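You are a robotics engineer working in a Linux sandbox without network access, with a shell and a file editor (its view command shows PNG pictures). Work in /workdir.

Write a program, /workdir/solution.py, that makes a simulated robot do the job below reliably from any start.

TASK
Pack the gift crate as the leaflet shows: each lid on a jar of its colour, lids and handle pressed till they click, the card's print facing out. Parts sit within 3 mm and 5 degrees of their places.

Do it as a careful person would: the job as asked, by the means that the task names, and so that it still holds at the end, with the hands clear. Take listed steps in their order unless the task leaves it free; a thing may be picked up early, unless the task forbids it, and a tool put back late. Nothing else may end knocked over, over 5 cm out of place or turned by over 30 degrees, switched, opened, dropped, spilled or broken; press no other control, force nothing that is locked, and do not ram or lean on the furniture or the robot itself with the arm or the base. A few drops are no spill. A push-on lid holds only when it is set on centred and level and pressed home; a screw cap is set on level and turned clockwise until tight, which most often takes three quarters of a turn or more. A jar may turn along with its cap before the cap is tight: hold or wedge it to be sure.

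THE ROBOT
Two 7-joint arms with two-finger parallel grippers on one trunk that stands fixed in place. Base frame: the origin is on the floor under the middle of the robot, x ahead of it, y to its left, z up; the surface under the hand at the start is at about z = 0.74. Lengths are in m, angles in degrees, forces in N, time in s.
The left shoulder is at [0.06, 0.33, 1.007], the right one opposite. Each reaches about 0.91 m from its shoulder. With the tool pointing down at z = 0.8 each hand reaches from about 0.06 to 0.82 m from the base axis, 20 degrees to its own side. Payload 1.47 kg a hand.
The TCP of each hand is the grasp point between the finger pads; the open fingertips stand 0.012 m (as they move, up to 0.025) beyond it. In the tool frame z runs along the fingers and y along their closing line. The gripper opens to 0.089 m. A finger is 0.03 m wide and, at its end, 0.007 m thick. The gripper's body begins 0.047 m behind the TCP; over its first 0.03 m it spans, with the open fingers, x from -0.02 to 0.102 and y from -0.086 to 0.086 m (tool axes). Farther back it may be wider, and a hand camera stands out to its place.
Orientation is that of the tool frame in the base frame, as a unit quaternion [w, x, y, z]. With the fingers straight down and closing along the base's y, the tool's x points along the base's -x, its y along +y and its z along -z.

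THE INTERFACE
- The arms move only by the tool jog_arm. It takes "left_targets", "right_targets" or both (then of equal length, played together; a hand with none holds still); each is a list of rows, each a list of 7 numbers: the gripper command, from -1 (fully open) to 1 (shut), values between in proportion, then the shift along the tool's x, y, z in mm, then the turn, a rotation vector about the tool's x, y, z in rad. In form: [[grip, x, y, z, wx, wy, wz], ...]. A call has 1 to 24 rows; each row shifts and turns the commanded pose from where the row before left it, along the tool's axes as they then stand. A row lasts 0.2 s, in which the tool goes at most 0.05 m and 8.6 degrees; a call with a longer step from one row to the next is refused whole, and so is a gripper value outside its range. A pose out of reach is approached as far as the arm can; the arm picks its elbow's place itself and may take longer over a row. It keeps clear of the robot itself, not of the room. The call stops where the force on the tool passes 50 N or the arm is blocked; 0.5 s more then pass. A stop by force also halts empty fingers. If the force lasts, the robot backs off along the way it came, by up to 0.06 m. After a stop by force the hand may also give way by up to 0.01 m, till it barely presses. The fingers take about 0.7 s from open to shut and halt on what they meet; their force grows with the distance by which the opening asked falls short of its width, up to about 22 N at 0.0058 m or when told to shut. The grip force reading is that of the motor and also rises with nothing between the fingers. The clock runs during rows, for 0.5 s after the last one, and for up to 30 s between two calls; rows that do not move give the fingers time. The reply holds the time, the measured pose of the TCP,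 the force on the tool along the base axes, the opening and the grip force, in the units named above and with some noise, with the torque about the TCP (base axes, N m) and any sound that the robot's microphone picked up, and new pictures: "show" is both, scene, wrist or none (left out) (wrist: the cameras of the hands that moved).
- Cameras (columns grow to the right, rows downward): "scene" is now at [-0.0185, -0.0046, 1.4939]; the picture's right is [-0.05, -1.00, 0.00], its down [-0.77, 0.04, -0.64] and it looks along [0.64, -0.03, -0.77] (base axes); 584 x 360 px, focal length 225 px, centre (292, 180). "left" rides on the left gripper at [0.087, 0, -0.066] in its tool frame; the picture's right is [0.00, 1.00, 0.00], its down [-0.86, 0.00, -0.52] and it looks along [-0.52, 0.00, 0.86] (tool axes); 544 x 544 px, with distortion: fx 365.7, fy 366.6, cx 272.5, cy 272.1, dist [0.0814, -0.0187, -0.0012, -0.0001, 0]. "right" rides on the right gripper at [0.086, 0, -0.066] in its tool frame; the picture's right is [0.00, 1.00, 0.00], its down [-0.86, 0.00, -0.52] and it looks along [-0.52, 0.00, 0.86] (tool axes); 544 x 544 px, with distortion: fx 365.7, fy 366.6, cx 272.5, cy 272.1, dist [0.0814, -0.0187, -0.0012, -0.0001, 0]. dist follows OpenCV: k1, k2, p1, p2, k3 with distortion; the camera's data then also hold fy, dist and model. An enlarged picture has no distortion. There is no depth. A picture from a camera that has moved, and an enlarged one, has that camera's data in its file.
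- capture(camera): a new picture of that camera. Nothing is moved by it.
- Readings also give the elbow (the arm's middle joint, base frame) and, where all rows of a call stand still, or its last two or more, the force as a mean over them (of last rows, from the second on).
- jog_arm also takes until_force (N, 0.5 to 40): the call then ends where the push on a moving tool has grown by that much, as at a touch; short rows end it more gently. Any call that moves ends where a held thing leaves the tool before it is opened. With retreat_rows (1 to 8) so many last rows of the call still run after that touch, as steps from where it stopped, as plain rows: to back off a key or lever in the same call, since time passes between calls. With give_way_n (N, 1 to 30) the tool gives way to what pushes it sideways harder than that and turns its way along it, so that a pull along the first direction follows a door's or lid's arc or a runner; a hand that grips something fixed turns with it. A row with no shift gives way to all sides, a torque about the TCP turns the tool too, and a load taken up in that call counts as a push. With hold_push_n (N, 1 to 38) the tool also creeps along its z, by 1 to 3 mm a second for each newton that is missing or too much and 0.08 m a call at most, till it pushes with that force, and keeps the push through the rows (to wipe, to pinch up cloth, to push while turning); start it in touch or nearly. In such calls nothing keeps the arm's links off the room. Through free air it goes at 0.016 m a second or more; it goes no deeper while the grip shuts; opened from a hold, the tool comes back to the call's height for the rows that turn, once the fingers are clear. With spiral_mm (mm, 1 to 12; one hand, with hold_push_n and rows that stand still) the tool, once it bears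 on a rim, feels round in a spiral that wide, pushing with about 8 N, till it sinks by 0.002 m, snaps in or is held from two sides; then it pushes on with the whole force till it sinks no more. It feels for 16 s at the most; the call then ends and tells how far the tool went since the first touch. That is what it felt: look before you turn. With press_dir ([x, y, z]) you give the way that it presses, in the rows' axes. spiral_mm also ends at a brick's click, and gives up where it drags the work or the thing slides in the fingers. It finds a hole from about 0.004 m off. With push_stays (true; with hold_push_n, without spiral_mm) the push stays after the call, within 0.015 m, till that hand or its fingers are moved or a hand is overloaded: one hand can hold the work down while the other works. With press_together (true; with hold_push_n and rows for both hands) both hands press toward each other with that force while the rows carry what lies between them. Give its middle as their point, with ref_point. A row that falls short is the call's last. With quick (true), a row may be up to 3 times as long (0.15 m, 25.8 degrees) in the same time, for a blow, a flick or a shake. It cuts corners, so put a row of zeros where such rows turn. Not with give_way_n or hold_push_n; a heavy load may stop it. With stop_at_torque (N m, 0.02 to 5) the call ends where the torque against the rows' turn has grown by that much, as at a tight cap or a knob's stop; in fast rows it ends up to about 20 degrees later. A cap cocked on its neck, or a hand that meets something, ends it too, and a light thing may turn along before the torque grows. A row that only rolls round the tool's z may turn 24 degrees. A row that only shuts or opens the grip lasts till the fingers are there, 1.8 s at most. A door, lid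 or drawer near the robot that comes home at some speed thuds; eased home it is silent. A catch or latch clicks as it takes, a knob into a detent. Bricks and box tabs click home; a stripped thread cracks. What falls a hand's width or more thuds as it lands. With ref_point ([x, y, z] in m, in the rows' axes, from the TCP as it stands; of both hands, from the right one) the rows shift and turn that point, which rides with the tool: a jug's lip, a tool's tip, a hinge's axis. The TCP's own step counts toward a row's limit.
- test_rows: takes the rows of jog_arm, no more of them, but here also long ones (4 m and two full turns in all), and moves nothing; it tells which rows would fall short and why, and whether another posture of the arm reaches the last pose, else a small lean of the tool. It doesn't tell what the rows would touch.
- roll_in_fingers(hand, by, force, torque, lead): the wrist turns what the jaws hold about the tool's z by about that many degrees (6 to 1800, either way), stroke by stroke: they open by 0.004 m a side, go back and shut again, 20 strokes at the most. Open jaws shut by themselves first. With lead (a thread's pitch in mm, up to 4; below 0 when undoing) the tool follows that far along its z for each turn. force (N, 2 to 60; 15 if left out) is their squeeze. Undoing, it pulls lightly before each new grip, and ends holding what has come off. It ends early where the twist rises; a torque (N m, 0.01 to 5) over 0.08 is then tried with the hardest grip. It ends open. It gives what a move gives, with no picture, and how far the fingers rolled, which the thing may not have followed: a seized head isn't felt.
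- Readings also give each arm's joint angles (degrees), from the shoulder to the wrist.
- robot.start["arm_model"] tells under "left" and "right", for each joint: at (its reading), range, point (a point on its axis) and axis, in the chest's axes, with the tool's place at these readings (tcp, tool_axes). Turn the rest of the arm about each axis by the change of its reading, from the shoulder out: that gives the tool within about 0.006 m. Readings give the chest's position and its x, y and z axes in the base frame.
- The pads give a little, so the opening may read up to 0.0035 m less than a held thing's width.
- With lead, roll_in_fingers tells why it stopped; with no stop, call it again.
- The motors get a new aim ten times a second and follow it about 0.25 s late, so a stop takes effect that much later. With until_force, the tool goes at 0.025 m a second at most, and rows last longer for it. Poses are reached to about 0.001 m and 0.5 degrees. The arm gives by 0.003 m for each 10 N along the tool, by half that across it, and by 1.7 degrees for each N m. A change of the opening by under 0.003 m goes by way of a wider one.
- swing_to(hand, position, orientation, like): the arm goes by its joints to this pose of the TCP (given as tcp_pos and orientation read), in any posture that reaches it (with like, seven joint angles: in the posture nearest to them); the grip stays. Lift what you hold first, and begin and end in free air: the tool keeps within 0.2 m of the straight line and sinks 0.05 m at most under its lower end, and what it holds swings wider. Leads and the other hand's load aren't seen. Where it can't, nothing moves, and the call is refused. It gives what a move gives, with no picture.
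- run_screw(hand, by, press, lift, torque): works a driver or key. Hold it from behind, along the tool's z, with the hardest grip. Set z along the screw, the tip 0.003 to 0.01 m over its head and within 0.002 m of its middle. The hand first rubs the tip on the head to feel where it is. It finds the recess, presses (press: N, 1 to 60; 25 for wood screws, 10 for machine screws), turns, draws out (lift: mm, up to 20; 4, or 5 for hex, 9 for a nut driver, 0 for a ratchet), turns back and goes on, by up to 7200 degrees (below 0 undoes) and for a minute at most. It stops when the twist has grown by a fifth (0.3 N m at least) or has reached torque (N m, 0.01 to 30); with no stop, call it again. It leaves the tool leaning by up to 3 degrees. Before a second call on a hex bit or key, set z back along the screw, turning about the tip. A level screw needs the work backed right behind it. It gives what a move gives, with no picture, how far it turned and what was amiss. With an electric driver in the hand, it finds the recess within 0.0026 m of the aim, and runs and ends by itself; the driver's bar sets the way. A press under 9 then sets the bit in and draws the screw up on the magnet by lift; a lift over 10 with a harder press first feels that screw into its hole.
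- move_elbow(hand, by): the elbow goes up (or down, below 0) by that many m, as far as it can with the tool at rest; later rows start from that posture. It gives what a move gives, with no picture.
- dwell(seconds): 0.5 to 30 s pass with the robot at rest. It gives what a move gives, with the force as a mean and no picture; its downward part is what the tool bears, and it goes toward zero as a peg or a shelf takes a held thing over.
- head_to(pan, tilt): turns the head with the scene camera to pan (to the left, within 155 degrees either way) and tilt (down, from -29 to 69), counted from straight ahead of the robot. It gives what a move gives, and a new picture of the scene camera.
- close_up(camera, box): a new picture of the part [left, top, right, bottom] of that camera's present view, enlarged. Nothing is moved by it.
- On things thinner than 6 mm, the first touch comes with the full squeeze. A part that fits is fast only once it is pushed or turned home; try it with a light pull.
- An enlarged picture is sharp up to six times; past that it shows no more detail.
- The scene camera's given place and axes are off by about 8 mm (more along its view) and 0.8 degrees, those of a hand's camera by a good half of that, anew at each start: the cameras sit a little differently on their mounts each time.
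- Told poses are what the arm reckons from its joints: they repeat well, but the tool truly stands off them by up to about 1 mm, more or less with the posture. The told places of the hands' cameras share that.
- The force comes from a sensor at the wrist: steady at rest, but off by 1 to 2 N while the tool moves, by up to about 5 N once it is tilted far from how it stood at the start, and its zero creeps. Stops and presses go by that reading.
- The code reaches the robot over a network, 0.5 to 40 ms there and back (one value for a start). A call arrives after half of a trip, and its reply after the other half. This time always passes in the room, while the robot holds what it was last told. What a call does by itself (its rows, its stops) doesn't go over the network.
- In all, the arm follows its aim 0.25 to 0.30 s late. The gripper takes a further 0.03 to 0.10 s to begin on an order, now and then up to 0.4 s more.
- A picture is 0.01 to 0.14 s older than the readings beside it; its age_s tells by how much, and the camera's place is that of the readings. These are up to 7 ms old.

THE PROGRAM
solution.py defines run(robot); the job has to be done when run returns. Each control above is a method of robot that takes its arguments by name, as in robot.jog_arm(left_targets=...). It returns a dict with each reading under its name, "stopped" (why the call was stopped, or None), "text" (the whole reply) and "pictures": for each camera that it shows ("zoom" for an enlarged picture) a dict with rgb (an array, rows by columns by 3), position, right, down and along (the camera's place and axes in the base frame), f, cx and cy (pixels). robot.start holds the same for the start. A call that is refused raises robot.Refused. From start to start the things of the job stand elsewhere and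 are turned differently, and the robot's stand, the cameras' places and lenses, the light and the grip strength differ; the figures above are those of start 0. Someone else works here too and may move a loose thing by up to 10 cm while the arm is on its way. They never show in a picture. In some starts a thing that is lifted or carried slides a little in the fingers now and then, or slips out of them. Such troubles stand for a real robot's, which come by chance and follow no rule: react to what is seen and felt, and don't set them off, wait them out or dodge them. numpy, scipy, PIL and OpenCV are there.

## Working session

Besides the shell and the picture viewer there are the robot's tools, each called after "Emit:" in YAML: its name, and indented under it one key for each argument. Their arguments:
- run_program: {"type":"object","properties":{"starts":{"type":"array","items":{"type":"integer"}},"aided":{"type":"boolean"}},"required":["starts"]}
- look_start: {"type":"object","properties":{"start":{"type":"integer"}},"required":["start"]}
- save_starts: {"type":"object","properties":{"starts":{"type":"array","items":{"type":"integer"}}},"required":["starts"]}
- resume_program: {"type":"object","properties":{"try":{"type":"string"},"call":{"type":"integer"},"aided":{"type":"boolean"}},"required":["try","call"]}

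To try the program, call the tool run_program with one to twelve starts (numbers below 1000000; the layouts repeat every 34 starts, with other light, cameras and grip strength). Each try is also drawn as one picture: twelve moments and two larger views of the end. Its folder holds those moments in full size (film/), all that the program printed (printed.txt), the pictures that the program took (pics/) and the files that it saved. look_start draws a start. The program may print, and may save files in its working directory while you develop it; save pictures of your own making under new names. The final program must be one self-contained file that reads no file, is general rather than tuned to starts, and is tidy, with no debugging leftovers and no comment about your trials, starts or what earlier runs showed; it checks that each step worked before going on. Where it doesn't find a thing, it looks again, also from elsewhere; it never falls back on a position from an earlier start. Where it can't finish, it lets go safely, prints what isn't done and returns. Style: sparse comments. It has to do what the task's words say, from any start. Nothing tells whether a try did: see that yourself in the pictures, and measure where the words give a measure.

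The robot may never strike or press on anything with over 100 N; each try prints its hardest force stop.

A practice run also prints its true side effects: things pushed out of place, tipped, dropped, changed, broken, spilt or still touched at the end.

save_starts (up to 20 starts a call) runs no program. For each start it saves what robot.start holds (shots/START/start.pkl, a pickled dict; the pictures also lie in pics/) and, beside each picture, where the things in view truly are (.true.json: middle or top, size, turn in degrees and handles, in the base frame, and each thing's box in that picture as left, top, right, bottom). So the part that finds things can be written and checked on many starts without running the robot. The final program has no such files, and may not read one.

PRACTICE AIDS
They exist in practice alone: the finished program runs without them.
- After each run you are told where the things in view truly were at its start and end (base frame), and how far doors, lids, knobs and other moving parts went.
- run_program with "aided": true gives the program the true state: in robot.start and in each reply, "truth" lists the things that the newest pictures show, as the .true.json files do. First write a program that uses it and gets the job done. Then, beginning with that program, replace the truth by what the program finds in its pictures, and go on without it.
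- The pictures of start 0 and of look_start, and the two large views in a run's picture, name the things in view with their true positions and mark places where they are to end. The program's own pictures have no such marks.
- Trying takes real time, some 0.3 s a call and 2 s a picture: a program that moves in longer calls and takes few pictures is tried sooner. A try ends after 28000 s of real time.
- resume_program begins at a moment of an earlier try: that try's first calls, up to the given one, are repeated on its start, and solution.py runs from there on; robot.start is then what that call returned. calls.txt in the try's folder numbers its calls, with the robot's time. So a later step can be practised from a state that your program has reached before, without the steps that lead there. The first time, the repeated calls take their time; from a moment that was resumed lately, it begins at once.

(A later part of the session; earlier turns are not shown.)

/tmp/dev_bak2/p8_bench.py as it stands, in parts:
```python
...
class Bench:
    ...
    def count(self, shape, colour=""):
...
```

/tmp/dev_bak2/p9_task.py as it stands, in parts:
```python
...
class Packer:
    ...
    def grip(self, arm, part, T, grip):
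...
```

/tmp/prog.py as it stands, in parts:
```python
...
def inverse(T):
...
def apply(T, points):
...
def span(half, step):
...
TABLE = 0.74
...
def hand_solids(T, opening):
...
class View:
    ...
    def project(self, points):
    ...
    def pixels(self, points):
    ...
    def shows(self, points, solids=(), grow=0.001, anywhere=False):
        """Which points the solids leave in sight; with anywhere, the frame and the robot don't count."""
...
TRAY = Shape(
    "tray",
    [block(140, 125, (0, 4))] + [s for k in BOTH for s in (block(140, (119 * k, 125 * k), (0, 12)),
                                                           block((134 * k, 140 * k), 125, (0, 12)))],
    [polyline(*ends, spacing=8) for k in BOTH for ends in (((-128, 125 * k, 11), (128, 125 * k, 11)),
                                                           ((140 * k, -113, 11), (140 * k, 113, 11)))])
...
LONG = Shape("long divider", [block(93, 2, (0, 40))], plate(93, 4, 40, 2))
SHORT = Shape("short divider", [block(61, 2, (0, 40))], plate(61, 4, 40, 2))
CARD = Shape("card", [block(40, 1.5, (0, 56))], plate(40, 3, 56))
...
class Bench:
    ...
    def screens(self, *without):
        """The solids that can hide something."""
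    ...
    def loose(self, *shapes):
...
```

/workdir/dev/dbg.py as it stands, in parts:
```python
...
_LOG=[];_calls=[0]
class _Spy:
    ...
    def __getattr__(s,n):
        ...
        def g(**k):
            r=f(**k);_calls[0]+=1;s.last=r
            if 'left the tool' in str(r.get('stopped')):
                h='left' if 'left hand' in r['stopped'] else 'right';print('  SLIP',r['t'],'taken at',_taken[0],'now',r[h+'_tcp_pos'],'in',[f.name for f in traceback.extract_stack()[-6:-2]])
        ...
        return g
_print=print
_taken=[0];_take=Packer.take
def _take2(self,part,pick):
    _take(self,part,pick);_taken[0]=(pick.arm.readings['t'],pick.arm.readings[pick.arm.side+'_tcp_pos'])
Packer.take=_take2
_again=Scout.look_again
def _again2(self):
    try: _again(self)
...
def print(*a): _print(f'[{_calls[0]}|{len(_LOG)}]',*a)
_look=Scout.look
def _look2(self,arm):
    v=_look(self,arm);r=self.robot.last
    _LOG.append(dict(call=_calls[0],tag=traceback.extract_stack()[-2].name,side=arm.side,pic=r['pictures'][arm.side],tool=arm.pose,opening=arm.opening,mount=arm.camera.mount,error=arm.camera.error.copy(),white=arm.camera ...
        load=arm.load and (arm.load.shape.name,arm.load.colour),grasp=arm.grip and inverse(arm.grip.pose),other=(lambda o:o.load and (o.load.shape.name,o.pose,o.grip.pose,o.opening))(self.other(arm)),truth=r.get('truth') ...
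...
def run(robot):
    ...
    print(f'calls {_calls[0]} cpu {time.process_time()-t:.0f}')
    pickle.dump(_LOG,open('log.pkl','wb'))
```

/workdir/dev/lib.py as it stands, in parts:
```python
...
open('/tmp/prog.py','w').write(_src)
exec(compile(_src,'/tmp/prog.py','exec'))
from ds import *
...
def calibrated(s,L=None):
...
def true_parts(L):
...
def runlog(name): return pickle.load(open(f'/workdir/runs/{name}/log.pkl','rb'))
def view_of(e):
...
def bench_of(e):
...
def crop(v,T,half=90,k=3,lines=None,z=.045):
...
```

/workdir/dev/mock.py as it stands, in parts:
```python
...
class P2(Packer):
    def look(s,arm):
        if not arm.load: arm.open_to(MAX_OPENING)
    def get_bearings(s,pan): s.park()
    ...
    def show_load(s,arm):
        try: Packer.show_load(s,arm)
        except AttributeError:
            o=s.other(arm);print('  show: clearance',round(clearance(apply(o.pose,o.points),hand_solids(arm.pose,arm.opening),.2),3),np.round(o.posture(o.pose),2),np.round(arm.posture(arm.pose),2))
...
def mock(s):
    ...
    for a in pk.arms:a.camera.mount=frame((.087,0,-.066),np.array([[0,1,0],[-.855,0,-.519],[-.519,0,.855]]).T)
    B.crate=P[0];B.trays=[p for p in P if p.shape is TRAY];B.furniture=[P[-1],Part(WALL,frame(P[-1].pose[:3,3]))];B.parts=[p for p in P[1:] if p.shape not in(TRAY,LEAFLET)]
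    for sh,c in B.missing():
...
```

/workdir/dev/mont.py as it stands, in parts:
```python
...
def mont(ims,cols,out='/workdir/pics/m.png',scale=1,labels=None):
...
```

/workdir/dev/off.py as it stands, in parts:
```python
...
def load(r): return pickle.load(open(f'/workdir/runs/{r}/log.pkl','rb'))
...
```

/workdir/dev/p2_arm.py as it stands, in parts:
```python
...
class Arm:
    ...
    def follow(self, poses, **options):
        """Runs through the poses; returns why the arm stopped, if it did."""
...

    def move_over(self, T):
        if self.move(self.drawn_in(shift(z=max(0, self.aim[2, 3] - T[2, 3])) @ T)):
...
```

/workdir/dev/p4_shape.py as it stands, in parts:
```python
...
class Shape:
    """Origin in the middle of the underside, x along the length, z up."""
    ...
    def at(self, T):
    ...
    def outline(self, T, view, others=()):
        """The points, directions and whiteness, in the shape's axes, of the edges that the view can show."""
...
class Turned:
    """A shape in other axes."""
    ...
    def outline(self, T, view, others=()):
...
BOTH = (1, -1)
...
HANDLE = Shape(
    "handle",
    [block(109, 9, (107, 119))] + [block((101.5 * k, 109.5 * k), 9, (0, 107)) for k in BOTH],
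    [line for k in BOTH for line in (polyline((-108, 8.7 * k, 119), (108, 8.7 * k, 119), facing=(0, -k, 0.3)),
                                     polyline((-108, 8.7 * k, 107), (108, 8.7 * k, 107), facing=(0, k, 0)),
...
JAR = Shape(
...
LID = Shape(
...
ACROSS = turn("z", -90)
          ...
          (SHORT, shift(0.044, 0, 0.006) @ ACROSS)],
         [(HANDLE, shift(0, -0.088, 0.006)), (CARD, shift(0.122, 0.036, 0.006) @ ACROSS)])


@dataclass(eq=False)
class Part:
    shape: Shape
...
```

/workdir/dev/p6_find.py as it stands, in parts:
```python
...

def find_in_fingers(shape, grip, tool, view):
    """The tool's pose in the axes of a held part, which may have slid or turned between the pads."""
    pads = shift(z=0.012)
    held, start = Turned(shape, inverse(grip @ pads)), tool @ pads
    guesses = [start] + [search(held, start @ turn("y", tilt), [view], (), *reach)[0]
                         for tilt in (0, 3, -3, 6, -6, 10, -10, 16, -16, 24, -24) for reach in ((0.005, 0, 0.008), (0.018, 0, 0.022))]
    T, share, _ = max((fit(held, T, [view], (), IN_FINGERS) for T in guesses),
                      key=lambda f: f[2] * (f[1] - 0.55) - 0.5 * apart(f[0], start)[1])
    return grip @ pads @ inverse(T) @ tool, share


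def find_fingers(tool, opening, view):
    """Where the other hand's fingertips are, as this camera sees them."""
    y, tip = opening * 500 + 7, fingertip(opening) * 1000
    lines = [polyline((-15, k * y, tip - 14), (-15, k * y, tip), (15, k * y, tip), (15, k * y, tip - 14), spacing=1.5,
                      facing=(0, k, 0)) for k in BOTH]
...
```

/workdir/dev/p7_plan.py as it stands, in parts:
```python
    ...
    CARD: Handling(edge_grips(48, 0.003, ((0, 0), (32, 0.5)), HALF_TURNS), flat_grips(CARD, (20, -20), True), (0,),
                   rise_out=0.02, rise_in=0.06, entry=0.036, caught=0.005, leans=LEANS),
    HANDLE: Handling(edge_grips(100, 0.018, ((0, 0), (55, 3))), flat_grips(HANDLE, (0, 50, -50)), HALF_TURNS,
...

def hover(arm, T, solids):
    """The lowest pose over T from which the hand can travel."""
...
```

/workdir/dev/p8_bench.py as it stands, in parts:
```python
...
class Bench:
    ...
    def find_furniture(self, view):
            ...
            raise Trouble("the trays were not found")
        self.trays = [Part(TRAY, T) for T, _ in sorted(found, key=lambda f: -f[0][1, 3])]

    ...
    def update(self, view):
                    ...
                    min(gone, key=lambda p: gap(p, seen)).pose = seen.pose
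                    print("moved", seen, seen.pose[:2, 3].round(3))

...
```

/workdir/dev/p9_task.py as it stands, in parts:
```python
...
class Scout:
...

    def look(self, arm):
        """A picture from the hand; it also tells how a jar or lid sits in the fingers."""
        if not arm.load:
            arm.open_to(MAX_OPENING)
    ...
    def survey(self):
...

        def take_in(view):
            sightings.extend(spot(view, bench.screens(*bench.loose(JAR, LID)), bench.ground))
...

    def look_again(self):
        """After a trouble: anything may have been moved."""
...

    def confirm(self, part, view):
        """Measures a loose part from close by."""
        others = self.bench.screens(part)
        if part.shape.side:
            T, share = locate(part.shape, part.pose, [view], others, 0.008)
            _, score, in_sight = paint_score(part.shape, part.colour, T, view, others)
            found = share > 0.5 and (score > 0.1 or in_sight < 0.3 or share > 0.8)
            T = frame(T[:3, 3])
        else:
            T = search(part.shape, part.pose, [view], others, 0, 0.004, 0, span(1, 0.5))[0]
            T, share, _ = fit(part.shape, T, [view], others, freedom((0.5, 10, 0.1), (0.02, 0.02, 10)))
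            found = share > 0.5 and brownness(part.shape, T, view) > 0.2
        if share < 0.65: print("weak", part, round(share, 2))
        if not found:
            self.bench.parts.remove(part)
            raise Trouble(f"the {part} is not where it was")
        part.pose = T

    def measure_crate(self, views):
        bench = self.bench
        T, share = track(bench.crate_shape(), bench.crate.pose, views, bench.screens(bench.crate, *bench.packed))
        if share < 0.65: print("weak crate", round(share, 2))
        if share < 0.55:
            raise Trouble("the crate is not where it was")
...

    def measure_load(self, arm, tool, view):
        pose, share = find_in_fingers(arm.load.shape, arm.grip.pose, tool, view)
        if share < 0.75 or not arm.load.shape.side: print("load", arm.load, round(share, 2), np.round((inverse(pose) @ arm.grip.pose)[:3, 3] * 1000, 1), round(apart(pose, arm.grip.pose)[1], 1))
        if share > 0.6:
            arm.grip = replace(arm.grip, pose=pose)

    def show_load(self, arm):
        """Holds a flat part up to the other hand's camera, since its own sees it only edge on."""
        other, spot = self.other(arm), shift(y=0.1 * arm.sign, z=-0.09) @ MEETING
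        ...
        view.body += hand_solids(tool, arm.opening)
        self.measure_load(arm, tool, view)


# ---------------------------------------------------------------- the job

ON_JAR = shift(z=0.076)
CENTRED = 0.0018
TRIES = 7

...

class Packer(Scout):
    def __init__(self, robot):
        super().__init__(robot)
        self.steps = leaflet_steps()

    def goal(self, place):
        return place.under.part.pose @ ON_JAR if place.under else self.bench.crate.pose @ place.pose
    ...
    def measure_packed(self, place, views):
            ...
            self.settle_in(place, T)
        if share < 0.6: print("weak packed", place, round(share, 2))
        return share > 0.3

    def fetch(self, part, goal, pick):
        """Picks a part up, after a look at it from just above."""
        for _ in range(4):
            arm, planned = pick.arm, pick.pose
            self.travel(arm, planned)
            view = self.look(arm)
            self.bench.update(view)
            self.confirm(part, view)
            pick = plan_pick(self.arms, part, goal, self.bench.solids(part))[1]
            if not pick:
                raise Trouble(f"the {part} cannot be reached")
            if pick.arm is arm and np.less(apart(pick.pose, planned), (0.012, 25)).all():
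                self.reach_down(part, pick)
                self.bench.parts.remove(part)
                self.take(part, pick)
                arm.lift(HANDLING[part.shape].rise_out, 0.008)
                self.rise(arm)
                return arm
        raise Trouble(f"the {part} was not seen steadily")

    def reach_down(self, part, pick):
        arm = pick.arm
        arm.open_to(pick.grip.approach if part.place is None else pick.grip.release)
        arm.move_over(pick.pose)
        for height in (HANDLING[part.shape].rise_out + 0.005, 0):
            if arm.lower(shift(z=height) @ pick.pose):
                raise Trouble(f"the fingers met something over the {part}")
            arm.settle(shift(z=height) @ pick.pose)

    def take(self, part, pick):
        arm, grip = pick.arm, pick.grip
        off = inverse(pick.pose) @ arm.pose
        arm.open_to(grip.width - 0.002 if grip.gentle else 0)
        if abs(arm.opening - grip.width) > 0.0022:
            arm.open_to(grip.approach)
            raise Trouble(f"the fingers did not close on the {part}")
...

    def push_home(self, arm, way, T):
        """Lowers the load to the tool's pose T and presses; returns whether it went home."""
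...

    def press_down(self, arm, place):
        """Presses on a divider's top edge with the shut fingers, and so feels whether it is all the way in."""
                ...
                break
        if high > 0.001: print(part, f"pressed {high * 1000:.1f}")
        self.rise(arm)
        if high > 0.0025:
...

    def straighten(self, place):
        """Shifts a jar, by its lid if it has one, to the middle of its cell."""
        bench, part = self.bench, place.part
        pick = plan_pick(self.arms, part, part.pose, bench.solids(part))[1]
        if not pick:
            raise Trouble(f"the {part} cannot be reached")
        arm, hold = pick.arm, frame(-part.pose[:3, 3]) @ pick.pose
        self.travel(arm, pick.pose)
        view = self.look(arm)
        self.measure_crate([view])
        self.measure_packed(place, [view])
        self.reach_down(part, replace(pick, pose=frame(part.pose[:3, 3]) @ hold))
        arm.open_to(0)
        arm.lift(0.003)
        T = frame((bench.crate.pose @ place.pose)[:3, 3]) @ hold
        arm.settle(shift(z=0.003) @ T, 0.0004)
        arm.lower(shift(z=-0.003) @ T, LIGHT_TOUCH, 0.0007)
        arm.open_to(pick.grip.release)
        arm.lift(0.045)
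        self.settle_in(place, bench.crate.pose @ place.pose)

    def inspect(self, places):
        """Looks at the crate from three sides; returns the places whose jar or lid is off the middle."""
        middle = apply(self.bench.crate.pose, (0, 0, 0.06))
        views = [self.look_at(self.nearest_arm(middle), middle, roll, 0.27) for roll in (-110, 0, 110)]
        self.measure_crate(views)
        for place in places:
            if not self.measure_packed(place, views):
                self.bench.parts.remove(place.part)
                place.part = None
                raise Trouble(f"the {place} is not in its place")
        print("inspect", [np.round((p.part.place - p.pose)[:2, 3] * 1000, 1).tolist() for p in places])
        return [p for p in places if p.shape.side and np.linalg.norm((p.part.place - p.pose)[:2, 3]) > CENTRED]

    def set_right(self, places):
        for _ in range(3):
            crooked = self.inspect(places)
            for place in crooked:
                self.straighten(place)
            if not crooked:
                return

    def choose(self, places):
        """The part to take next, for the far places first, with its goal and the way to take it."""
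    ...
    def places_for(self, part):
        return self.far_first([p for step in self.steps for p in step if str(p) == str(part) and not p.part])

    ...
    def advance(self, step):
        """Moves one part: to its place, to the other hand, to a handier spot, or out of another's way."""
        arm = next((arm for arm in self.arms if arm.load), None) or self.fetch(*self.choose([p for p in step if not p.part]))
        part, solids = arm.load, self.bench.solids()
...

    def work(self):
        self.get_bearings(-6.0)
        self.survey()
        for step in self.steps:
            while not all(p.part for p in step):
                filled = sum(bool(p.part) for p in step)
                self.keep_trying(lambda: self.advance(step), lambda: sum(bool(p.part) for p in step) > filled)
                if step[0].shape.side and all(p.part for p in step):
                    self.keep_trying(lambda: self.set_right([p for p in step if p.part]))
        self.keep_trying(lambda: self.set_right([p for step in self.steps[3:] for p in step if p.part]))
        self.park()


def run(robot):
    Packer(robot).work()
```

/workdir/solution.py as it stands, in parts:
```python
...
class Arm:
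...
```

View /workdir/pics/m.png

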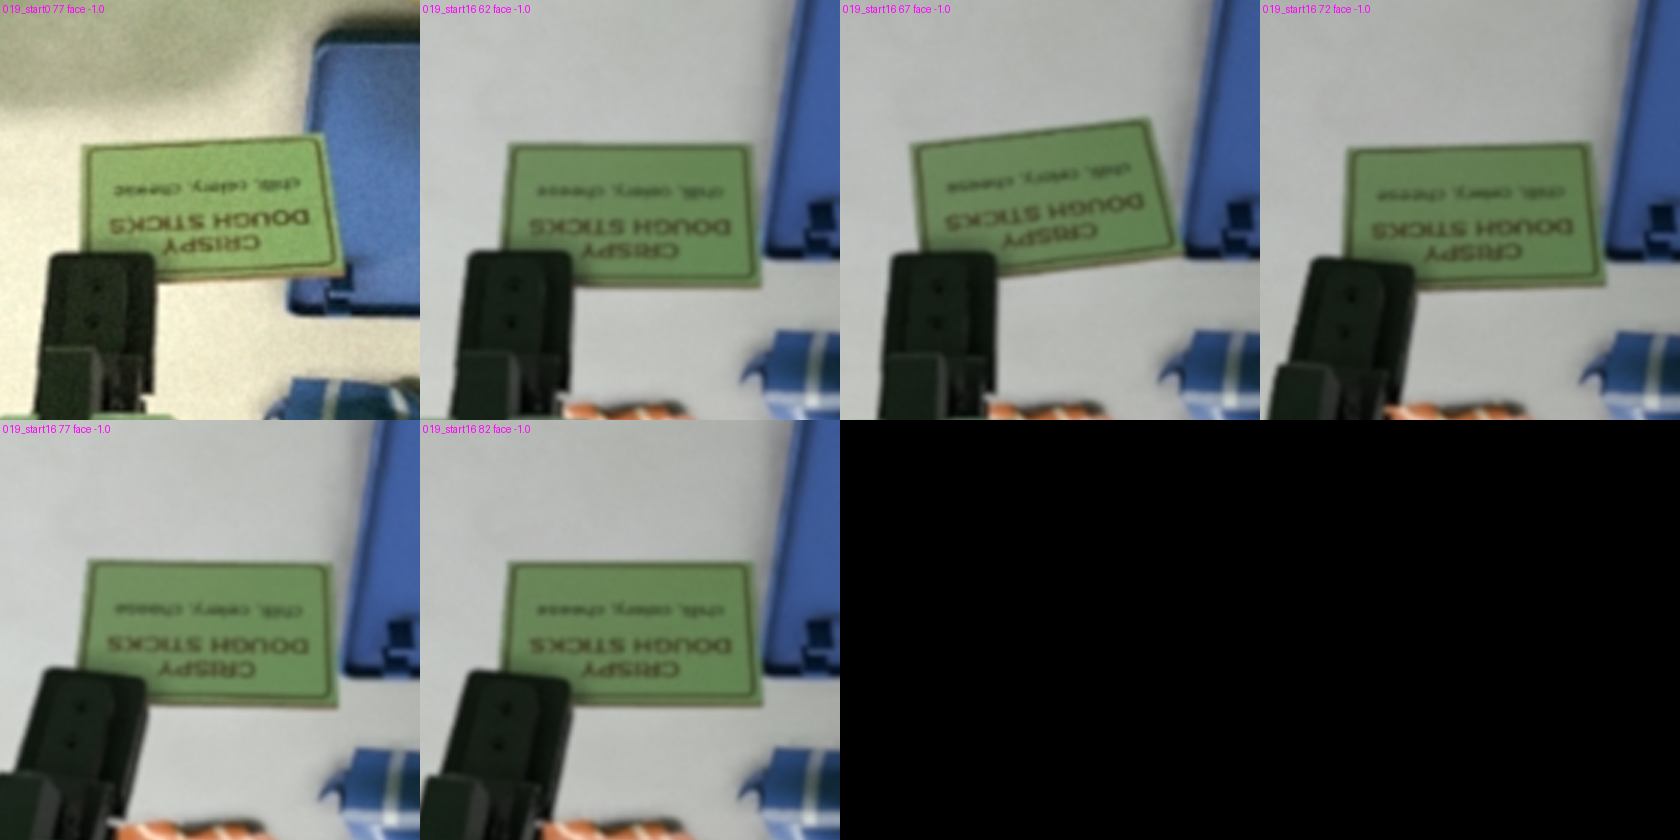

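```bash
cd /workdir/dev; cat ds.py; cat > x1.py <<'E'
from lib import *
ims=[];lab=[]
for s in [0,1,2,3,4,5,6,7,8,9,14,44,45,46,47,49,50,51,52,53]:
    L,cams,V,_=calibrated(s);P=true_parts(L);card=[p for p in P if p.shape is CARD][0]
    x,z=np.meshgrid(span(.03,.004),span(.012,.004));pts=apply(card.pose,np.stack([x,0*x,z+.036],-1).reshape(-1,3));out=[]
    for i,v in enumerate(V):
        e=apply(inverse(card.pose),v.eye);c=e[1]/np.linalg.norm(e)
        ok=v.shows(pts,[s for p in P if p is not card and p.shape is not TRAY for s in p.solids])
        if abs(c)>.3 and ok.mean()>.5:
            u,w=v.pixels(pts[ok]);rgb=np.median(v.rgb[w,u]/v.camera.white,0).astype(np.float32);h=cv2.cvtColor(rgb[None,None],cv2.COLOR_RGB2HSV)[0,0]
            out.append(f"{'F' if c<0 else 'B'}{h[0]:.0f}/{h[1]:.2f}")
    print(s,' '.join(out))
E
python x1.py
```

```text
import glob,pickle,re
RUNS=sorted([d for d in glob.glob('/workdir/runs/01[123]_start*')],key=lambda d:int(d.split('start')[1])%34)
def data():
    for d in RUNS: yield int(d.split('start')[1]),pickle.load(open(d+'/log.pkl','rb'))
def one(s): return pickle.load(open([d for d in RUNS if d.endswith('start%d'%s)][0]+'/log.pkl','rb'))
0 F58/0.11 F76/0.08 F70/0.10 F250/0.01
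1 F102/0.20 F103/0.21 F93/0.03
2 F94/0.26 F96/0.29 F52/0.06
3 F76/0.09 F81/0.10 F83/0.09 F23/0.00
4 F53/0.09 F70/0.06 F74/0.07 F12/0.03
5 F42/0.06 F62/0.04 F48/0.04 F340/0.03 F338/0.02
6 F55/0.09 F63/0.09 F55/0.10 F4/0.03
7 F70/0.11 F85/0.11 F86/0.11 F65/0.05
8 F92/0.12 F92/0.12 F82/0.12 F295/0.01
9 F64/0.11 F76/0.11 F81/0.12 F46/0.08
14 F100/0.19 F101/0.20
44 F63/0.11 F67/0.11 F74/0.12 F42/0.02
45 F71/0.12 F83/0.11 F83/0.11 F60/0.01
46 F96/0.24 F105/0.27 F102/0.25 F103/0.01 F88/0.04
47 F67/0.08 F86/0.08 F76/0.09 F204/0.01
49 F65/0.09 F65/0.09 F65/0.09 F15/0.02
50 F24/0.05 F34/0.06 F52/0.05 F325/0.01
51 F104/0.26 F106/0.28 F104/0.27
52 F106/0.23 F106/0.24 F132/0.02 F100/0.03
53 F110/0.22 F108/0.26 F96/0.03
```

```bash
cd /workdir/dev; cat > x1.py <<'E'
from lib import *
ims=[];lab=[]
for s in [0,1,2,3,4,5,6,7,8,9,14,44,45,46,47,49,50,51,52,53]:
    L,cams,V,_=calibrated(s);P=true_parts(L);card=[p for p in P if p.shape is CARD][0]
    best=max(V[5:],key=lambda v:-(lambda e:e[1]/np.linalg.norm(e)**2)(apply(inverse(card.pose),v.eye))*v.shows(apply(card.pose,[[0,0,.03]]))[0])
    ims.append(crop(best,card.pose,50,3,z=.028,lines=np.vstack(CARD.lines)[::3,:3]));lab.append(s)
mont(ims,5,labels=lab)
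E
python x1.py
```

```text
(no output)
```

View /workdir/pics/m.png

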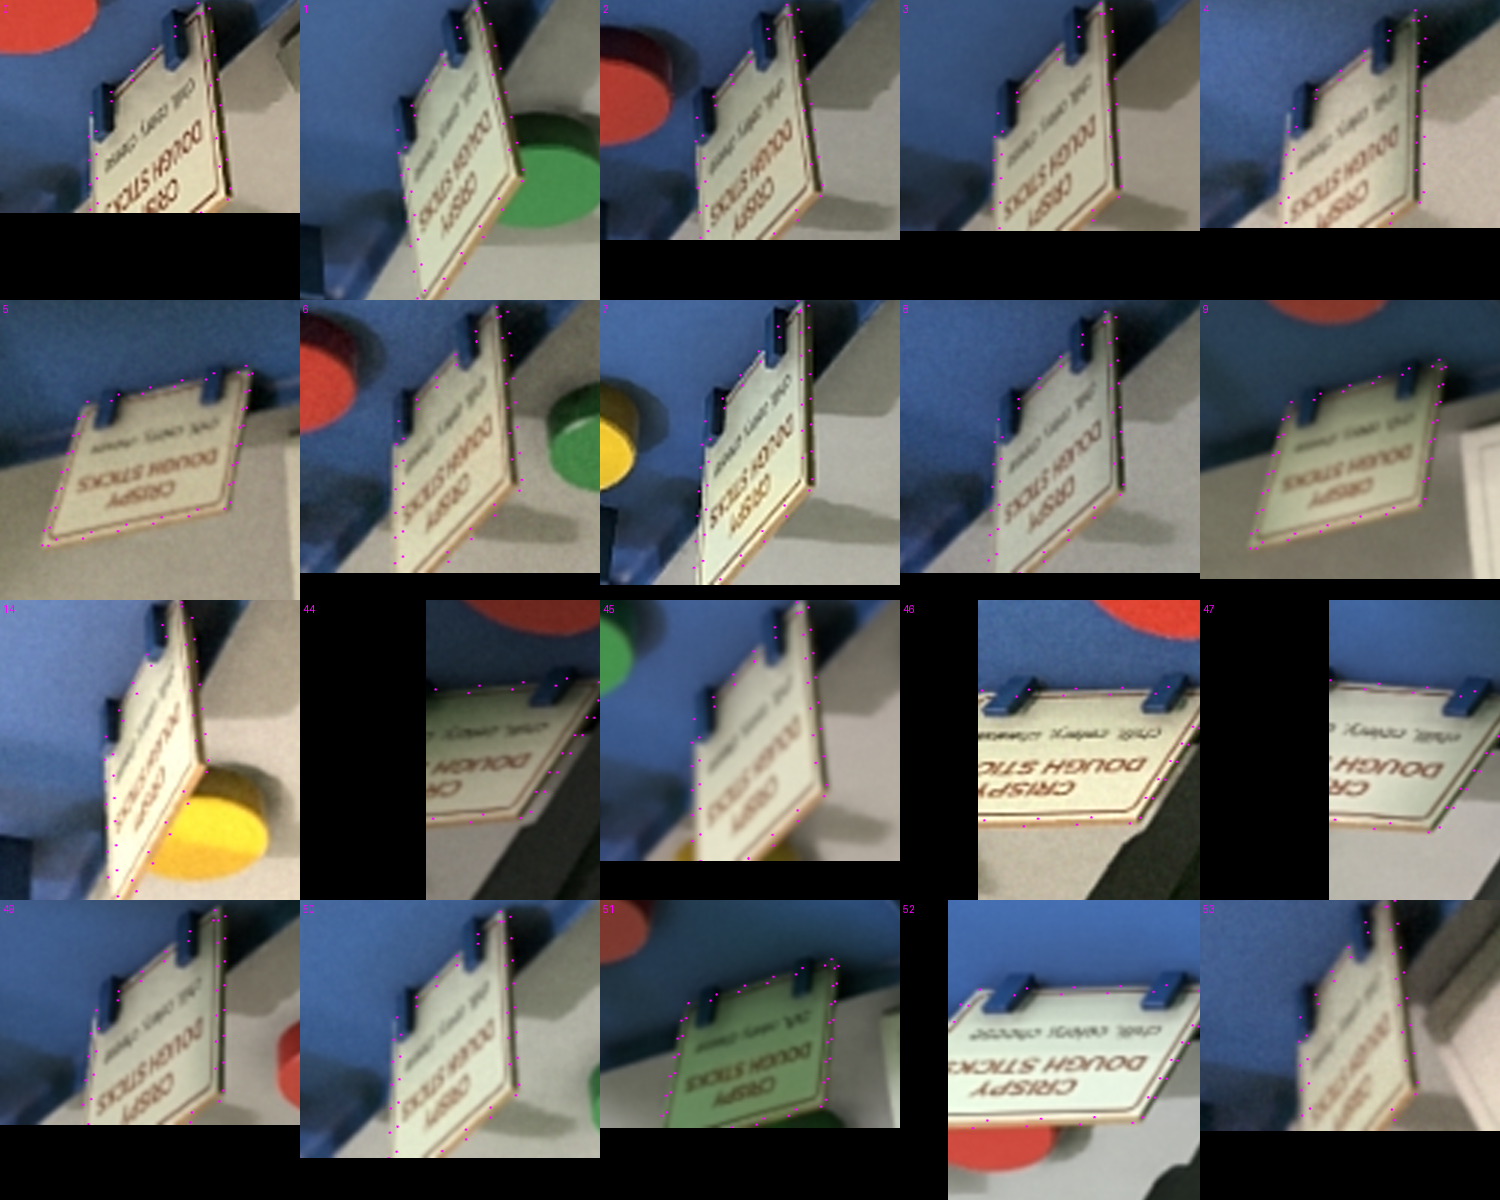

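```bash
cd /workdir/dev; python - <<'E'
s=open('p6_find.py').read()
s+='''

def ink(T, view, others=()):
    """The share of lettering on the card's face toward the view, and whether the heading is near its top edge."""
    x, z = np.meshgrid(span(0.03, 0.001), span(0.019, 0.001))
    points = apply(T, np.stack([x, 0 * x, z + 0.028], -1))
    u, v = view.pixels(points)
    green = np.log(view.smooth[v, u, 1])
    stroke = cv2.morphologyEx(green, cv2.MORPH_BLACKHAT, np.ones((9, 3)))[view.shows(points, others)]
    return np.mean(stroke > 0.06), stroke @ z[view.shows(points, others)] > 0
'''
open('p6_find.py','w').write(s)
E
cat > x1.py <<'E'
from lib import *
for n in sorted(glob.glob('/workdir/runs/019_*')):
    n=os.path.basename(n);L=runlog(n);out=[]
    for i,e in enumerate(L):
        v=view_of(e);B=bench_of(e)
        if e['other'] and e['other'][0]=='card':
            _,tool,g,op=e['other'];T=tool@inverse(g);o=hand_solids(tool,op)
        else:
            c=[p for p in B.parts if p.shape is CARD]
            if not c or i<10: continue
            T=c[0].pose;o=B.screens(c[0])
        ee=apply(inverse(T),v.eye);c=ee[1]/np.linalg.norm(ee)
        x,z=np.meshgrid(span(.03,.004),span(.019,.004));pts=apply(T,np.stack([x,0*x,z+.028],-1).reshape(-1,3))
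        if abs(c)>.35 and v.shows(pts,o).mean()>.6:
            a,b=ink(T,v,o);out.append(f"{i}{'H' if e['other'] and e['other'][0]=='card' else ''}{'F' if c<0 else 'B'}{a:.2f}{'+' if b else '-'}")
    print(n,' '.join(out))
E
python x1.py
```

```text
019_start0 12B0.05- 30B0.05- 56F0.32+ 71F0.32- 73F0.05- 77HF0.28+
019_start1 
019_start10 53F0.27-
019_start11 30F0.26- 47F0.27- 49F0.02-
019_start12 17F0.20+ 33F0.28- 38F0.28- 48F0.28+ 50F0.08+
019_start14 13F0.27+ 36F0.16+ 50B0.04- 54F0.16+ 56F0.20-
019_start16 56F0.07- 58F0.08- 62HF0.24+ 67HF0.28+ 72HF0.27+ 77HF0.27+ 82HF0.22+
019_start4 64F0.17-
```

```bash
cd /workdir/dev; cat > ed.py <<'E'
def sub(f,a,b):
    s=open(f).read();assert s.count(a)==1,(f,s.count(a),a[:60]);open(f,'w').write(s.replace(a,b))
def span_(f,a,z,b):
    s=open(f).read();assert s.count(a)==1,(f,s.count(a),a);i=s.index(a);j=s.index(z,i+len(a)) if z else len(s);open(f,'w').write(s[:i]+b+s[j:])
E
python - <<'E'
from ed import *
# C clips
sub('p4_shape.py','''         [(HANDLE, shift(0, -0.088, 0.006)), (CARD, shift(0.122, 0.036, 0.006) @ ACROSS)])
''','''         [(HANDLE, shift(0, -0.088, 0.006)), (CARD, shift(0.122, 0.036, 0.006) @ ACROSS)])
TRAYS = [Shape("tray", TRAY.solids + clips, TRAY.lines) for clips in (
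    [block(6, 4, (4, 18)).at(shift(x, y * k)) for x, y in ((0.118, 0.063), (0.081, 0.042), (0.044, 0.042)) for k in BOTH],
    [block((99 * k, 115 * k), (-102, -74), (4, 28)) for k in BOTH] + [block((116, 128), (y - 4, y + 4), (4, 21)) for y in (12, 60)])]
''')
sub('p8_bench.py','''[Part(TRAY, T) for T, _ in sorted(found, key=lambda f: -f[0][1, 3])]''','''[Part(shape, T) for shape, (T, _) in zip(TRAYS, sorted(found, key=lambda f: -f[0][1, 3]))]''')
# D
span_('p6_find.py','def find_in_fingers','def find_fingers','''def find_in_fingers(shape, grip, tool, view):
    """The tool's pose in the axes of a held part, which may have slid or turned between the pads; None if in doubt."""
    pads = shift(z=0.012)
    held, start = Turned(shape, inverse(grip @ pads)), tool @ pads
    if len(held.outline(start, view)[0]) < (50 if shape is JAR else 24):
        return None
    guesses = [start] + [search(held, start @ turn("y", tilt), [view], (), *reach)[0]
                         for tilt in (0, 3, -3, 6, -6, 10, -10, 16, -16, 24, -24) for reach in ((0.005, 0, 0.008), (0.018, 0, 0.022))]
    T, share, _ = max((fit(held, T, [view], (), IN_FINGERS) for T in guesses),
                      key=lambda f: f[2] * (f[1] - 0.55) - np.dot(apart(f[0], start), (300, 1)))
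    far = np.greater(apart(T, start), (0.005, 3)).any()
    return grip @ pads @ inverse(T) @ tool if share > (0.78 if far and shape is JAR else 0.6) else None


''')
span_('p9_task.py','    def measure_load','    def show_load','''    def measure_load(self, arm, tool, view):
        pose = find_in_fingers(arm.load.shape, arm.grip.pose, tool, view)
        if pose is not None:
            arm.grip = replace(arm.grip, pose=pose)

''')
sub('p9_task.py','''        """Holds a flat part up to the other hand's camera, since its own sees it only edge on."""''','''        """Holds a part up to the other hand's camera, which sees it from the side."""''')
sub('p9_task.py','''        self.measure_load(arm, tool, view)


''','''        self.measure_load(arm, tool, view)
        if arm.load.shape is CARD:
            card = tool @ inverse(arm.grip.pose)
            if (ink(card, view)[0] > 0.12) != (apply(inverse(card), view.eye)[1] < 0):
                arm.grip = arm.grip.at(turn("z", 180))


''')
# look
sub('p9_task.py','''    def look(self, arm):
        """A picture from the hand; it also tells how a jar or lid sits in the fingers."""
        if not arm.load:''','''    def look(self, arm, wide=True):
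        """A picture from the hand; it also tells how a jar or lid sits in the fingers."""
        if wide and not arm.load:''')
# A
span_('p9_task.py','    def confirm','    def measure_crate','''    def confirm(self, part, view):
        """Measures a loose part from close by, if the view shows enough of it."""
        others = self.bench.screens(part)
        if len(part.shape.outline(part.pose, view, others)[0]) < 30:
            return
        if part.shape.side:
            T, share = locate(part.shape, part.pose, [view], others, 0.008)
            found = share > 0.65 or share > 0.5 and paint_score(part.shape, part.colour, T, view, others)[1] > 0.1
            T = frame(T[:3, 3], part.pose[:3, :3])
        else:
            T = search(part.shape, part.pose, [view], others, 0, 0.004, 0, span(1, 0.5))[0]
            T, share, _ = fit(part.shape, T, [view], others, freedom((0.5, 10, 0.1), (0.02, 0.02, 10)))
            found = share > 0.5 and brownness(part.shape, T, view) > 0.2
        note("confirm", part, share, (T - part.pose)[:2, 3] * 1000)
        if not found:
            self.bench.parts.remove(part)
            raise Trouble(f"the {part} is not where it was")
        part.pose = T

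''')
span_('p9_task.py','    def fetch','    def take','''    def fetch(self, part, goal, pick):
        """Picks a part up, after a look at it from above and another from close by."""
        middle = apply(part.pose, part.shape.skin).mean(0)
        self.travel(pick.arm, pick.pose)
        view = self.look(pick.arm)
        if not view.shows(middle[None]).all():
            view = self.look_at(pick.arm, middle, distance=0.25)
        self.bench.update(view)
        self.confirm(part, view)
        pick = plan_pick(self.arms, part, goal, self.bench.solids(part))[1]
        if not pick:
            raise Trouble(f"the {part} cannot be reached")
        arm, hold = pick.arm, inverse(part.pose) @ pick.pose
        self.travel(arm, pick.pose)
        self.reach_down(part, pick, HANDLING[part.shape].rise_out + 0.005)
        if not part.clipped:
            self.confirm(part, self.look(arm, wide=False))
        pick.pose = part.pose @ hold
        self.reach_down(part, pick)
        self.bench.parts.remove(part)
        self.take(part, pick)
        arm.lift(HANDLING[part.shape].rise_out, 0.008)
        self.rise(arm)
        return arm

    def reach_down(self, part, pick, height=0.0):
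        """Brings the fingers to that height over their grip."""
        arm, T = pick.arm, shift(z=height) @ pick.pose
        arm.open_to(pick.grip.approach if part.place is None else pick.grip.release)
        arm.move_over(T)
        if arm.lower(T):
            raise Trouble(f"the fingers met something over the {part}")
        arm.settle(T)

''')
span_('p9_task.py','    def push_home','    def press_down','''    def thread_card(self, arm, T):
        """Slides the card down the crate's wall into its holder, one corner first; returns whether it met something."""
        home, ways = T @ inverse(arm.grip.pose), []
        for k in BOTH:
            corner = shift(0.04 * k)
            ways.append([home @ frame(np.array([u * k, v, z]) / 1000) @ corner @ turn("y", tilt * k) @ inverse(corner)
                         @ arm.grip.pose for u, v, z, tilt in CARD_WAY])
        poses = min(ways, key=lambda poses: arm.posture(poses[0])[0])
        arm.move_over(poses[0])
        if arm.lower(poses[0]):
            return True
        arm.settle(poses[0], 0.0004)
        return any(arm.move(pose, step=0.002, until_force=TOUCH) for pose in poses[1:])

    def push_home(self, arm, way, T):
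        """Lowers the load to the tool's pose T and presses; returns whether it went home."""
        stages, arm.heard = [(0.004, 0.002), (-0.0045, 0.0007)], ""
        if arm.load.shape is CARD:
            if self.thread_card(arm, T) and arm.pose[2, 3] - T[2, 3] > way.entry:
                note("miss", arm.load, (arm.pose - T)[:3, 3] * 1000)
                return False
        else:
            mouth = shift(z=way.entry + 0.004) @ T
            arm.move_over(T)
            if arm.lower(mouth):
                return False
            arm.settle(mouth, 0.0004)
            stages.insert(0, (way.entry - 0.003, 0.0005))
        touched = any(arm.lower(shift(z=height) @ T, way.touch, step) for height, step in stages)
        high = arm.pose[2, 3] - T[2, 3]
        if "snap" not in arm.heard and not (high < way.caught and (touched or high > -0.0035)):
            note("miss", arm.load, high * 1000, touched)
            return False
        for force in way.press:
            arm.lower(shift(z=-0.008) @ T, force, 0.001)
            note("press", arm.load, high * 1000, (arm.pose[2, 3] - T[2, 3]) * 1000, force, arm.heard)
            if "snap" in arm.heard:
                return True
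        return not way.clicks

    def seat(self, arm, place):
        """Sets the load on its place; after a miss it looks again and aims a little aside."""
        def measure(view):
            self.measure_crate([view])
            if place.under:
                self.measure_packed(place.under, [view])

        for misses, offset in enumerate(FEELERS):
            if misses % 4 == 1 or place.shape in (HANDLE, CARD) and not misses:
                self.show_load(arm)
            T = self.line_up(arm, lambda: self.goal(place), measure)
            if self.push_home(arm, HANDLING[place.shape], frame(self.goal(place)[:3, :3] @ [*offset, 0] / 1000) @ T):
                place.part = self.let_go(arm, self.goal(place))
                self.settle_in(place, place.part.pose)
                return
            self.rise(arm)
        if can_stop_over(place.shape, arm.grip):
            self.put_down(arm, plan_stopover(self.arms, arm, self.goal(place), self.bench.solids()))
        raise Trouble(f"the {place} would not go home")

''')
span_('p9_task.py','    def straighten','    def choose','''    def straighten(self, place):
        """Shifts a jar, by its lid if it has one, to the middle of its cell."""
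        bench, part = self.bench, place.part
        pick = plan_pick(self.arms, part, part.pose, bench.solids(part))[1]
        if not pick:
            return
        arm, hold, offset = pick.arm, frame(-part.pose[:3, 3]) @ pick.pose, self.offset(place)
        self.travel(arm, pick.pose)
        self.reach_down(part, pick, HANDLING[part.shape].rise_out + 0.005)
        self.measure_packed(place, [self.look(arm, wide=False)])
        self.reach_down(part, replace(pick, pose=frame(part.pose[:3, 3]) @ hold))
        T = frame(-offset) @ arm.pose
        arm.open_to(0)
        arm.lift(0.003)
        arm.settle(shift(z=0.003) @ T, 0.0004)
        arm.lower(shift(z=-0.003) @ T, LIGHT_TOUCH, 0.0007)
        arm.open_to(pick.grip.release)
        arm.lift(0.045)
        self.settle_in(place, bench.crate.pose @ place.pose)

    def offset(self, place):
        return (place.part.pose - self.bench.crate.pose @ place.pose)[:3, 3] * [1, 1, 0]

    def inspect(self, places):
        """Looks at the crate from three sides and measures the parts in these places."""
        middle = apply(self.bench.crate.pose, (0, 0, 0.06))
        views = [self.look_at(self.nearest_arm(middle), middle, roll, 0.27) for roll in (-110, 0, 110)]
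        self.measure_crate(views)
        for place in places:
            if not self.measure_packed(place, views):
                self.bench.parts.remove(place.part)
                place.part = None
                raise Trouble(f"the {place} is not in its place")
        note("inspect", *[(p.part.place - p.pose)[:2, 3] * 1000 for p in places])

    def set_right(self, shapes, limit):
        """Checks the packed parts of these shapes, and centres jars that are off by more than the limit."""
        places = [p for p in self.places if p.part and p.shape in shapes]
        for _ in range(3):
            self.inspect(places)
            crooked = [p for p in places if p.shape.side and np.linalg.norm(self.offset(p)) > limit]
            for place in crooked:
                self.straighten(place)
            if not crooked:
                return

''')
sub('p9_task.py','''        self.steps = leaflet_steps()
''','''        self.steps = leaflet_steps()
        self.places = sum(self.steps, [])
''')
sub('p9_task.py','''[p for step in self.steps for p in step if str(p) == str(part) and not p.part]''','''[p for p in vacant(self.places) if str(p) == str(part)]''')
sub('p9_task.py','''self.choose([p for p in step if not p.part])''','''self.choose(vacant(step))''')
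sub('p9_task.py','''CENTRED = 0.0018
''','''CARD_WAY = ((-3, -2.5, 41, 5), (-3, -2.5, 19, 5), (-3, 1.5, 18, 5), (-3, 1.5, 10, 5), (1.8, 1.2, 10, 5), (1.8, 1, 9.5, 2.5),
            (1.8, 0.8, 9, 0), (0, 0, 7, 0))     # mm along the wall, toward it and up; degrees of tilt
CHECKS = {JAR: ([JAR], 0.002), LID: ([LID], 0.0016), CARD: ([LID, HANDLE, CARD], 0.0025)}
''')
sub('p9_task.py','''class Packer(Scout):''','''def vacant(places):
    return [p for p in places if not p.part]


class Packer(Scout):''')
span_('p9_task.py','    def work','' ,'''    def work(self):
        self.get_ready()
        for _ in range(2 * len(self.places)):
            step = next((step for step in self.steps if vacant(step)), None)
            if not step:
                return
            left = len(vacant(step))
            self.keep_trying(lambda: self.advance(step), lambda: len(vacant(step)) < left)
            if not vacant(step) and step[0].shape in CHECKS:
                self.keep_trying(lambda: self.set_right(*CHECKS[step[0].shape]))

    def clear_hands(self):
        """Puts down what a hand still holds and parks both arms."""
        for arm in self.arms:
            if arm.load:
                self.lay_down(arm)
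        self.park()

    def lay_down(self, arm):
        _, spot = min(itertools.islice(free_spots(arm, self.bench.crate.pose, self.bench.solids()), 3), key=lambda s: s[0])
        self.put_down(arm, spot)


def run(robot):
    packer = Packer(robot)
    for action in (packer.work, packer.clear_hands):
        try:
            action()
        except (Trouble, robot.Refused) as trouble:
            print(f"Stopped: {trouble}.")
    left = vacant(packer.places)
    print("Not packed: " + ", ".join(map(str, left)) + "." if left else "The crate is packed.")
''')
sub('p9_task.py','''    def look_again(self):''','''    def get_ready(self):
        for pan in (-6.0, -20.0, 8.0):
            try:
                self.get_bearings(pan)
                self.survey()
                return
            except (Trouble, self.robot.Refused) as trouble:
                print(f"Looking again: {trouble}.")
        raise Trouble("the things of the job were not found")

    def look_again(self):''')
sub('p9_task.py','''        if share < 0.65: print("weak crate", round(share, 2))
''','''        note("crate", share, (T - bench.crate.pose)[:2, 3] * 1000)
''')
sub('p9_task.py','''        if share < 0.6: print("weak packed", place, round(share, 2))
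''','''        note("packed", place, share)
''')
sub('p9_task.py','''        if high > 0.001: print(part, f"pressed {high * 1000:.1f}")
''','''        note("pressed", part, high * 1000)
''')
sub('p8_bench.py','''print("moved", seen, seen.pose[:2, 3].round(3))''','''note("moved", seen, seen.pose[:2, 3] * 1000)''')
sub('p6_find.py','''    far = np.greater(apart(T, start), (0.005, 3)).any()
''','''    far = np.greater(apart(T, start), (0.005, 3)).any()
    note("load", shape.name, share, (inverse(start) @ T)[:3, 3] * 1000, apart(T, start)[1])
''')
sub('lib.py',"exec(compile(","def note(*a): pass\nexec(compile(")
E
cat > build.sh <<'E'
#!/bin/sh
# dbg [extra]: debug build; no argument: clean build (lines that start with note( are left out)
cd /workdir/dev
if [ "$1" = dbg ]; then cat p[0-9]_*.py dbg.py $2 > ../solution.py; else cat p[0-9]_*.py | grep -v '^ *note(' > ../solution.py; fi
python -m py_compile ../solution.py && wc -l ../solution.py
E
python - <<'E'
from ed import *
sub('dbg.py',"_print=print\n","""_print=print
_NOTES=[];_TRACE=[]
def note(tag,*a):
    t=f'[{_calls[0]}|{len(_LOG)}] {tag} '+' '.join(str(np.round(x,2 if isinstance(x,float) and abs(x)<=1 else 1)) if isinstance(x,(float,np.ndarray)) else str(x) for x in a);_NOTES.append(t)
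    if {'confirm':lambda:a[1]<.62 or np.abs(a[2]).max()>6,'crate':lambda:a[0]<.65,'packed':lambda:a[1]<.55,'pressed':lambda:a[1]>1,'press':lambda:a[3]>12 or a[1]>3,'inspect':lambda:np.abs(a).max()>1.6,
        'load':lambda:a[1]<.65 or np.abs(a[2]).max()>3 or a[3]>2}.get(tag,lambda:True)(): _print(t)
""")
sub('dbg.py',"r=f(**k);_calls[0]+=1;s.last=r\n","r=f(**k);_calls[0]+=1;s.last=r;_TRACE.append((_calls[0],n,k,{a:b for a,b in r.items() if a not in('pictures','truth')}))\n")
sub('dbg.py',"    pickle.dump(_LOG,open('log.pkl','wb'))","    pickle.dump(_LOG,open('log.pkl','wb'));pickle.dump(_TRACE,open('trace.pkl','wb'));open('notes.txt','w').write('\\n'.join(_NOTES))")
sub('dbg.py',"def _look2(self,arm):\n    v=_look(self,arm)","def _look2(self,arm,wide=True):\n    v=_look(self,arm,wide)")
sub('dbg.py',"tag=traceback.extract_stack()[-2].name,","tag=traceback.extract_stack()[-2].name+('' if wide else '_close'),")
sub('mock.py',"    def look(s,arm):\n        if not arm.load: arm.open_to(MAX_OPENING)","    def look(s,arm,wide=True):\n        if wide and not arm.load: arm.open_to(MAX_OPENING)\n        return type('V',(),{'shows':lambda s,p:np.ones(len(p),bool)})()")
sub('mock.py',"except AttributeError:","except (AttributeError,TypeError):")
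sub('mock.py',"B.trays=[p for p in P if p.shape is TRAY]","B.trays=[Part(sh,p.pose) for sh,p in zip(TRAYS,[p for p in P if p.shape is TRAY])]")
E
time python mock.py 46 14 0
```

```text
hand over short divider
  show: clearance 0.074 [  0.48 128.61] [ 0.47 31.18]
  show: clearance 0.074 [  0.48 128.61] [ 0.42 33.46]
46 calls 436 128
hand over short divider
put down handle [ 0.36 -0.22]
  show: clearance 0.074 [  0.48 128.61] [ 0.47 31.18]
  show: clearance 0.074 [  0.48 128.61] [ 0.42 33.46]
14 calls 460 94
  show: clearance 0.074 [  0.48 128.61] [ 0.47 31.18]
  show: clearance 0.074 [  0.48 128.61] [ 0.42 33.46]
0 calls 428 33
real	4m16.876s
user	4m2.122s
sys	0m0.224s
```

```bash
cd /workdir/dev; python - <<'E'
from ed import *
span_('p9_task.py','    def thread_card','        high = arm.pose[2, 3] - T[2, 3]\n        if "snap"','''    def push_home(self, arm, way, T):
        """Lowers the load to the tool's pose T and presses; returns whether it went home."""
        mouth, *lead_in = threading(arm, T) if arm.load.shape is CARD else [shift(z=way.entry + 0.004) @ T]
        arm.heard = ""
        arm.move_over(mouth)
        if arm.lower(mouth):
            return False
        arm.settle(mouth, 0.0004)
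        if arm.feel_along(lead_in):
            note("miss", arm.load, (arm.pose - T)[:3, 3] * 1000)
            return False
        stages = (way.entry - 0.003, 0.0005), (0.004, 0.002), (-0.0045, 0.0007)
        touched = any(arm.lower(shift(z=height) @ T, way.touch, step) for height, step in stages)
''')
span_('p9_task.py','CARD_WAY =','CHECKS','')
sub('p2_arm.py','''    def move_over(''','''    def feel_along(self, poses):
        """Goes through the poses, yielding to what it meets at its side; returns whether it was held up from below."""
        short = np.zeros(3)
        for T in poses:
            if self.move(frame(short) @ T, step=0.002, until_force=TOUCH):
                short = (self.pose - T)[:3, 3]
                if short[2] > 0.002:
                    return True
        return False

    def move_over(''')
sub('p7_plan.py','rise_in=0.06, entry=0.036','rise_in=0.06, entry=0.008')
sub('p7_plan.py','''def hover(''','''def threading(arm, T):
    """Poses that slide the card down the crate's wall into its holder, one corner first; T is the last of all."""
    along_toward_up_tilt = ((-3, -2.5, 41, 5), (-3, -2.5, 19, 5), (-3, 1.5, 18, 5), (-3, 1.5, 10, 5),
                            (1.8, 1.2, 10, 5), (1.8, 1, 9.5, 2.5), (1.8, 0.8, 9, 0), (0, 0, 7, 0))
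    home, grip = T @ inverse(arm.grip.pose), arm.grip.pose
    ways = [[home @ frame(np.array([k * (40 + u), v, z]) / 1000) @ turn("y", k * tilt) @ shift(-0.04 * k) @ grip
             for u, v, z, tilt in along_toward_up_tilt] for k in BOTH]
    return min(ways, key=lambda poses: arm.posture(poses[0])[0])


def hover(''')
E
cat > drop.py <<'E'


# ---- dev only: drop experiment
def _work(self):
    self.get_ready();bench=self.bench;rng=np.random.default_rng(int(abs(self.robot.start['left_tcp_pos'][0])*1e5))
    for shape in (JAR,LID,JAR,LID,JAR,LID,LONG,SHORT,CARD,HANDLE):
        try:
            parts=bench.loose(shape);part=parts[rng.integers(len(parts))];goal=self.goal_of(part)
            pick=plan_pick(self.arms,part,goal,bench.solids(part))[1]
            if not pick: continue
            arm=self.fetch(part,goal,pick)
            T=putting(arm,shape,goal,arm.grip,bench.solids())[1]
            f=rng.choice([0,0,.3,.6])
            if T is not None and f:
                way=route(arm,hover(arm,T,bench.solids()),bench.solids());arm.follow(way[:max(1,int(f*len(way)))])
            elif rng.random()<.6: arm.lower(shift(z=.05)@pick.pose)
            at=arm.load_pose;arm.load=None;arm.open_to(arm.grip.approach);self.robot.dwell(seconds=3)
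            self.rise(arm)
            for roll,d in ((20,.34),(110,.28)):
                self.look_at(arm,(*at[:2,3],TABLE),roll,d);_LOG[-1].update(tag='drop',dropped=(shape.name,part.colour,at))
            key=shape.name.split()[-1];tr=[t for t in _LOG[-1]['truth']+_LOG[-2]['truth'] if key in t['name'].split()]
            t=min(tr,key=lambda t:np.linalg.norm(np.array(t['centre'][:2])-at[:2,3]),default=None)
            print('DROP',part,at[:3,3].round(3),t and (t['name'],t['centre'],t['tilt']))
            if t and shape.side: bench.furniture.append(Part(shape,shift(*t['centre'][:2],TABLE)))
        except Trouble as e:
            print('trouble',e)
            for arm in self.arms:
                if arm.load: arm.load=None;arm.open_to(MAX_OPENING)
    self.park()
    tiles=[self.robot.close_up(camera='scene',box=np.clip([uv.min(0),uv.max(0)],0,self.overview.size).astype(int).ravel().tolist()) for uv in (self.overview.project(np.array(list(itertools.product(x,y,(TABLE,TABLE+.09))))) for x,y in TILES)]
    pickle.dump(dict(tiles=[(r['pictures']['zoom'],r['truth']) for r in tiles],error=self.head.error,white=self.head.white),open('tiles.pkl','wb'))
Packer.work=_work
E
./build.sh dbg drop.py; timeout 500 python mock.py 0
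```

```text
1951 ../solution.py
  show: clearance 0.074 [  0.48 128.61] [ 0.47 31.18]
  show: clearance 0.074 [  0.48 128.61] [ 0.42 33.46]
0 calls 429 32
```

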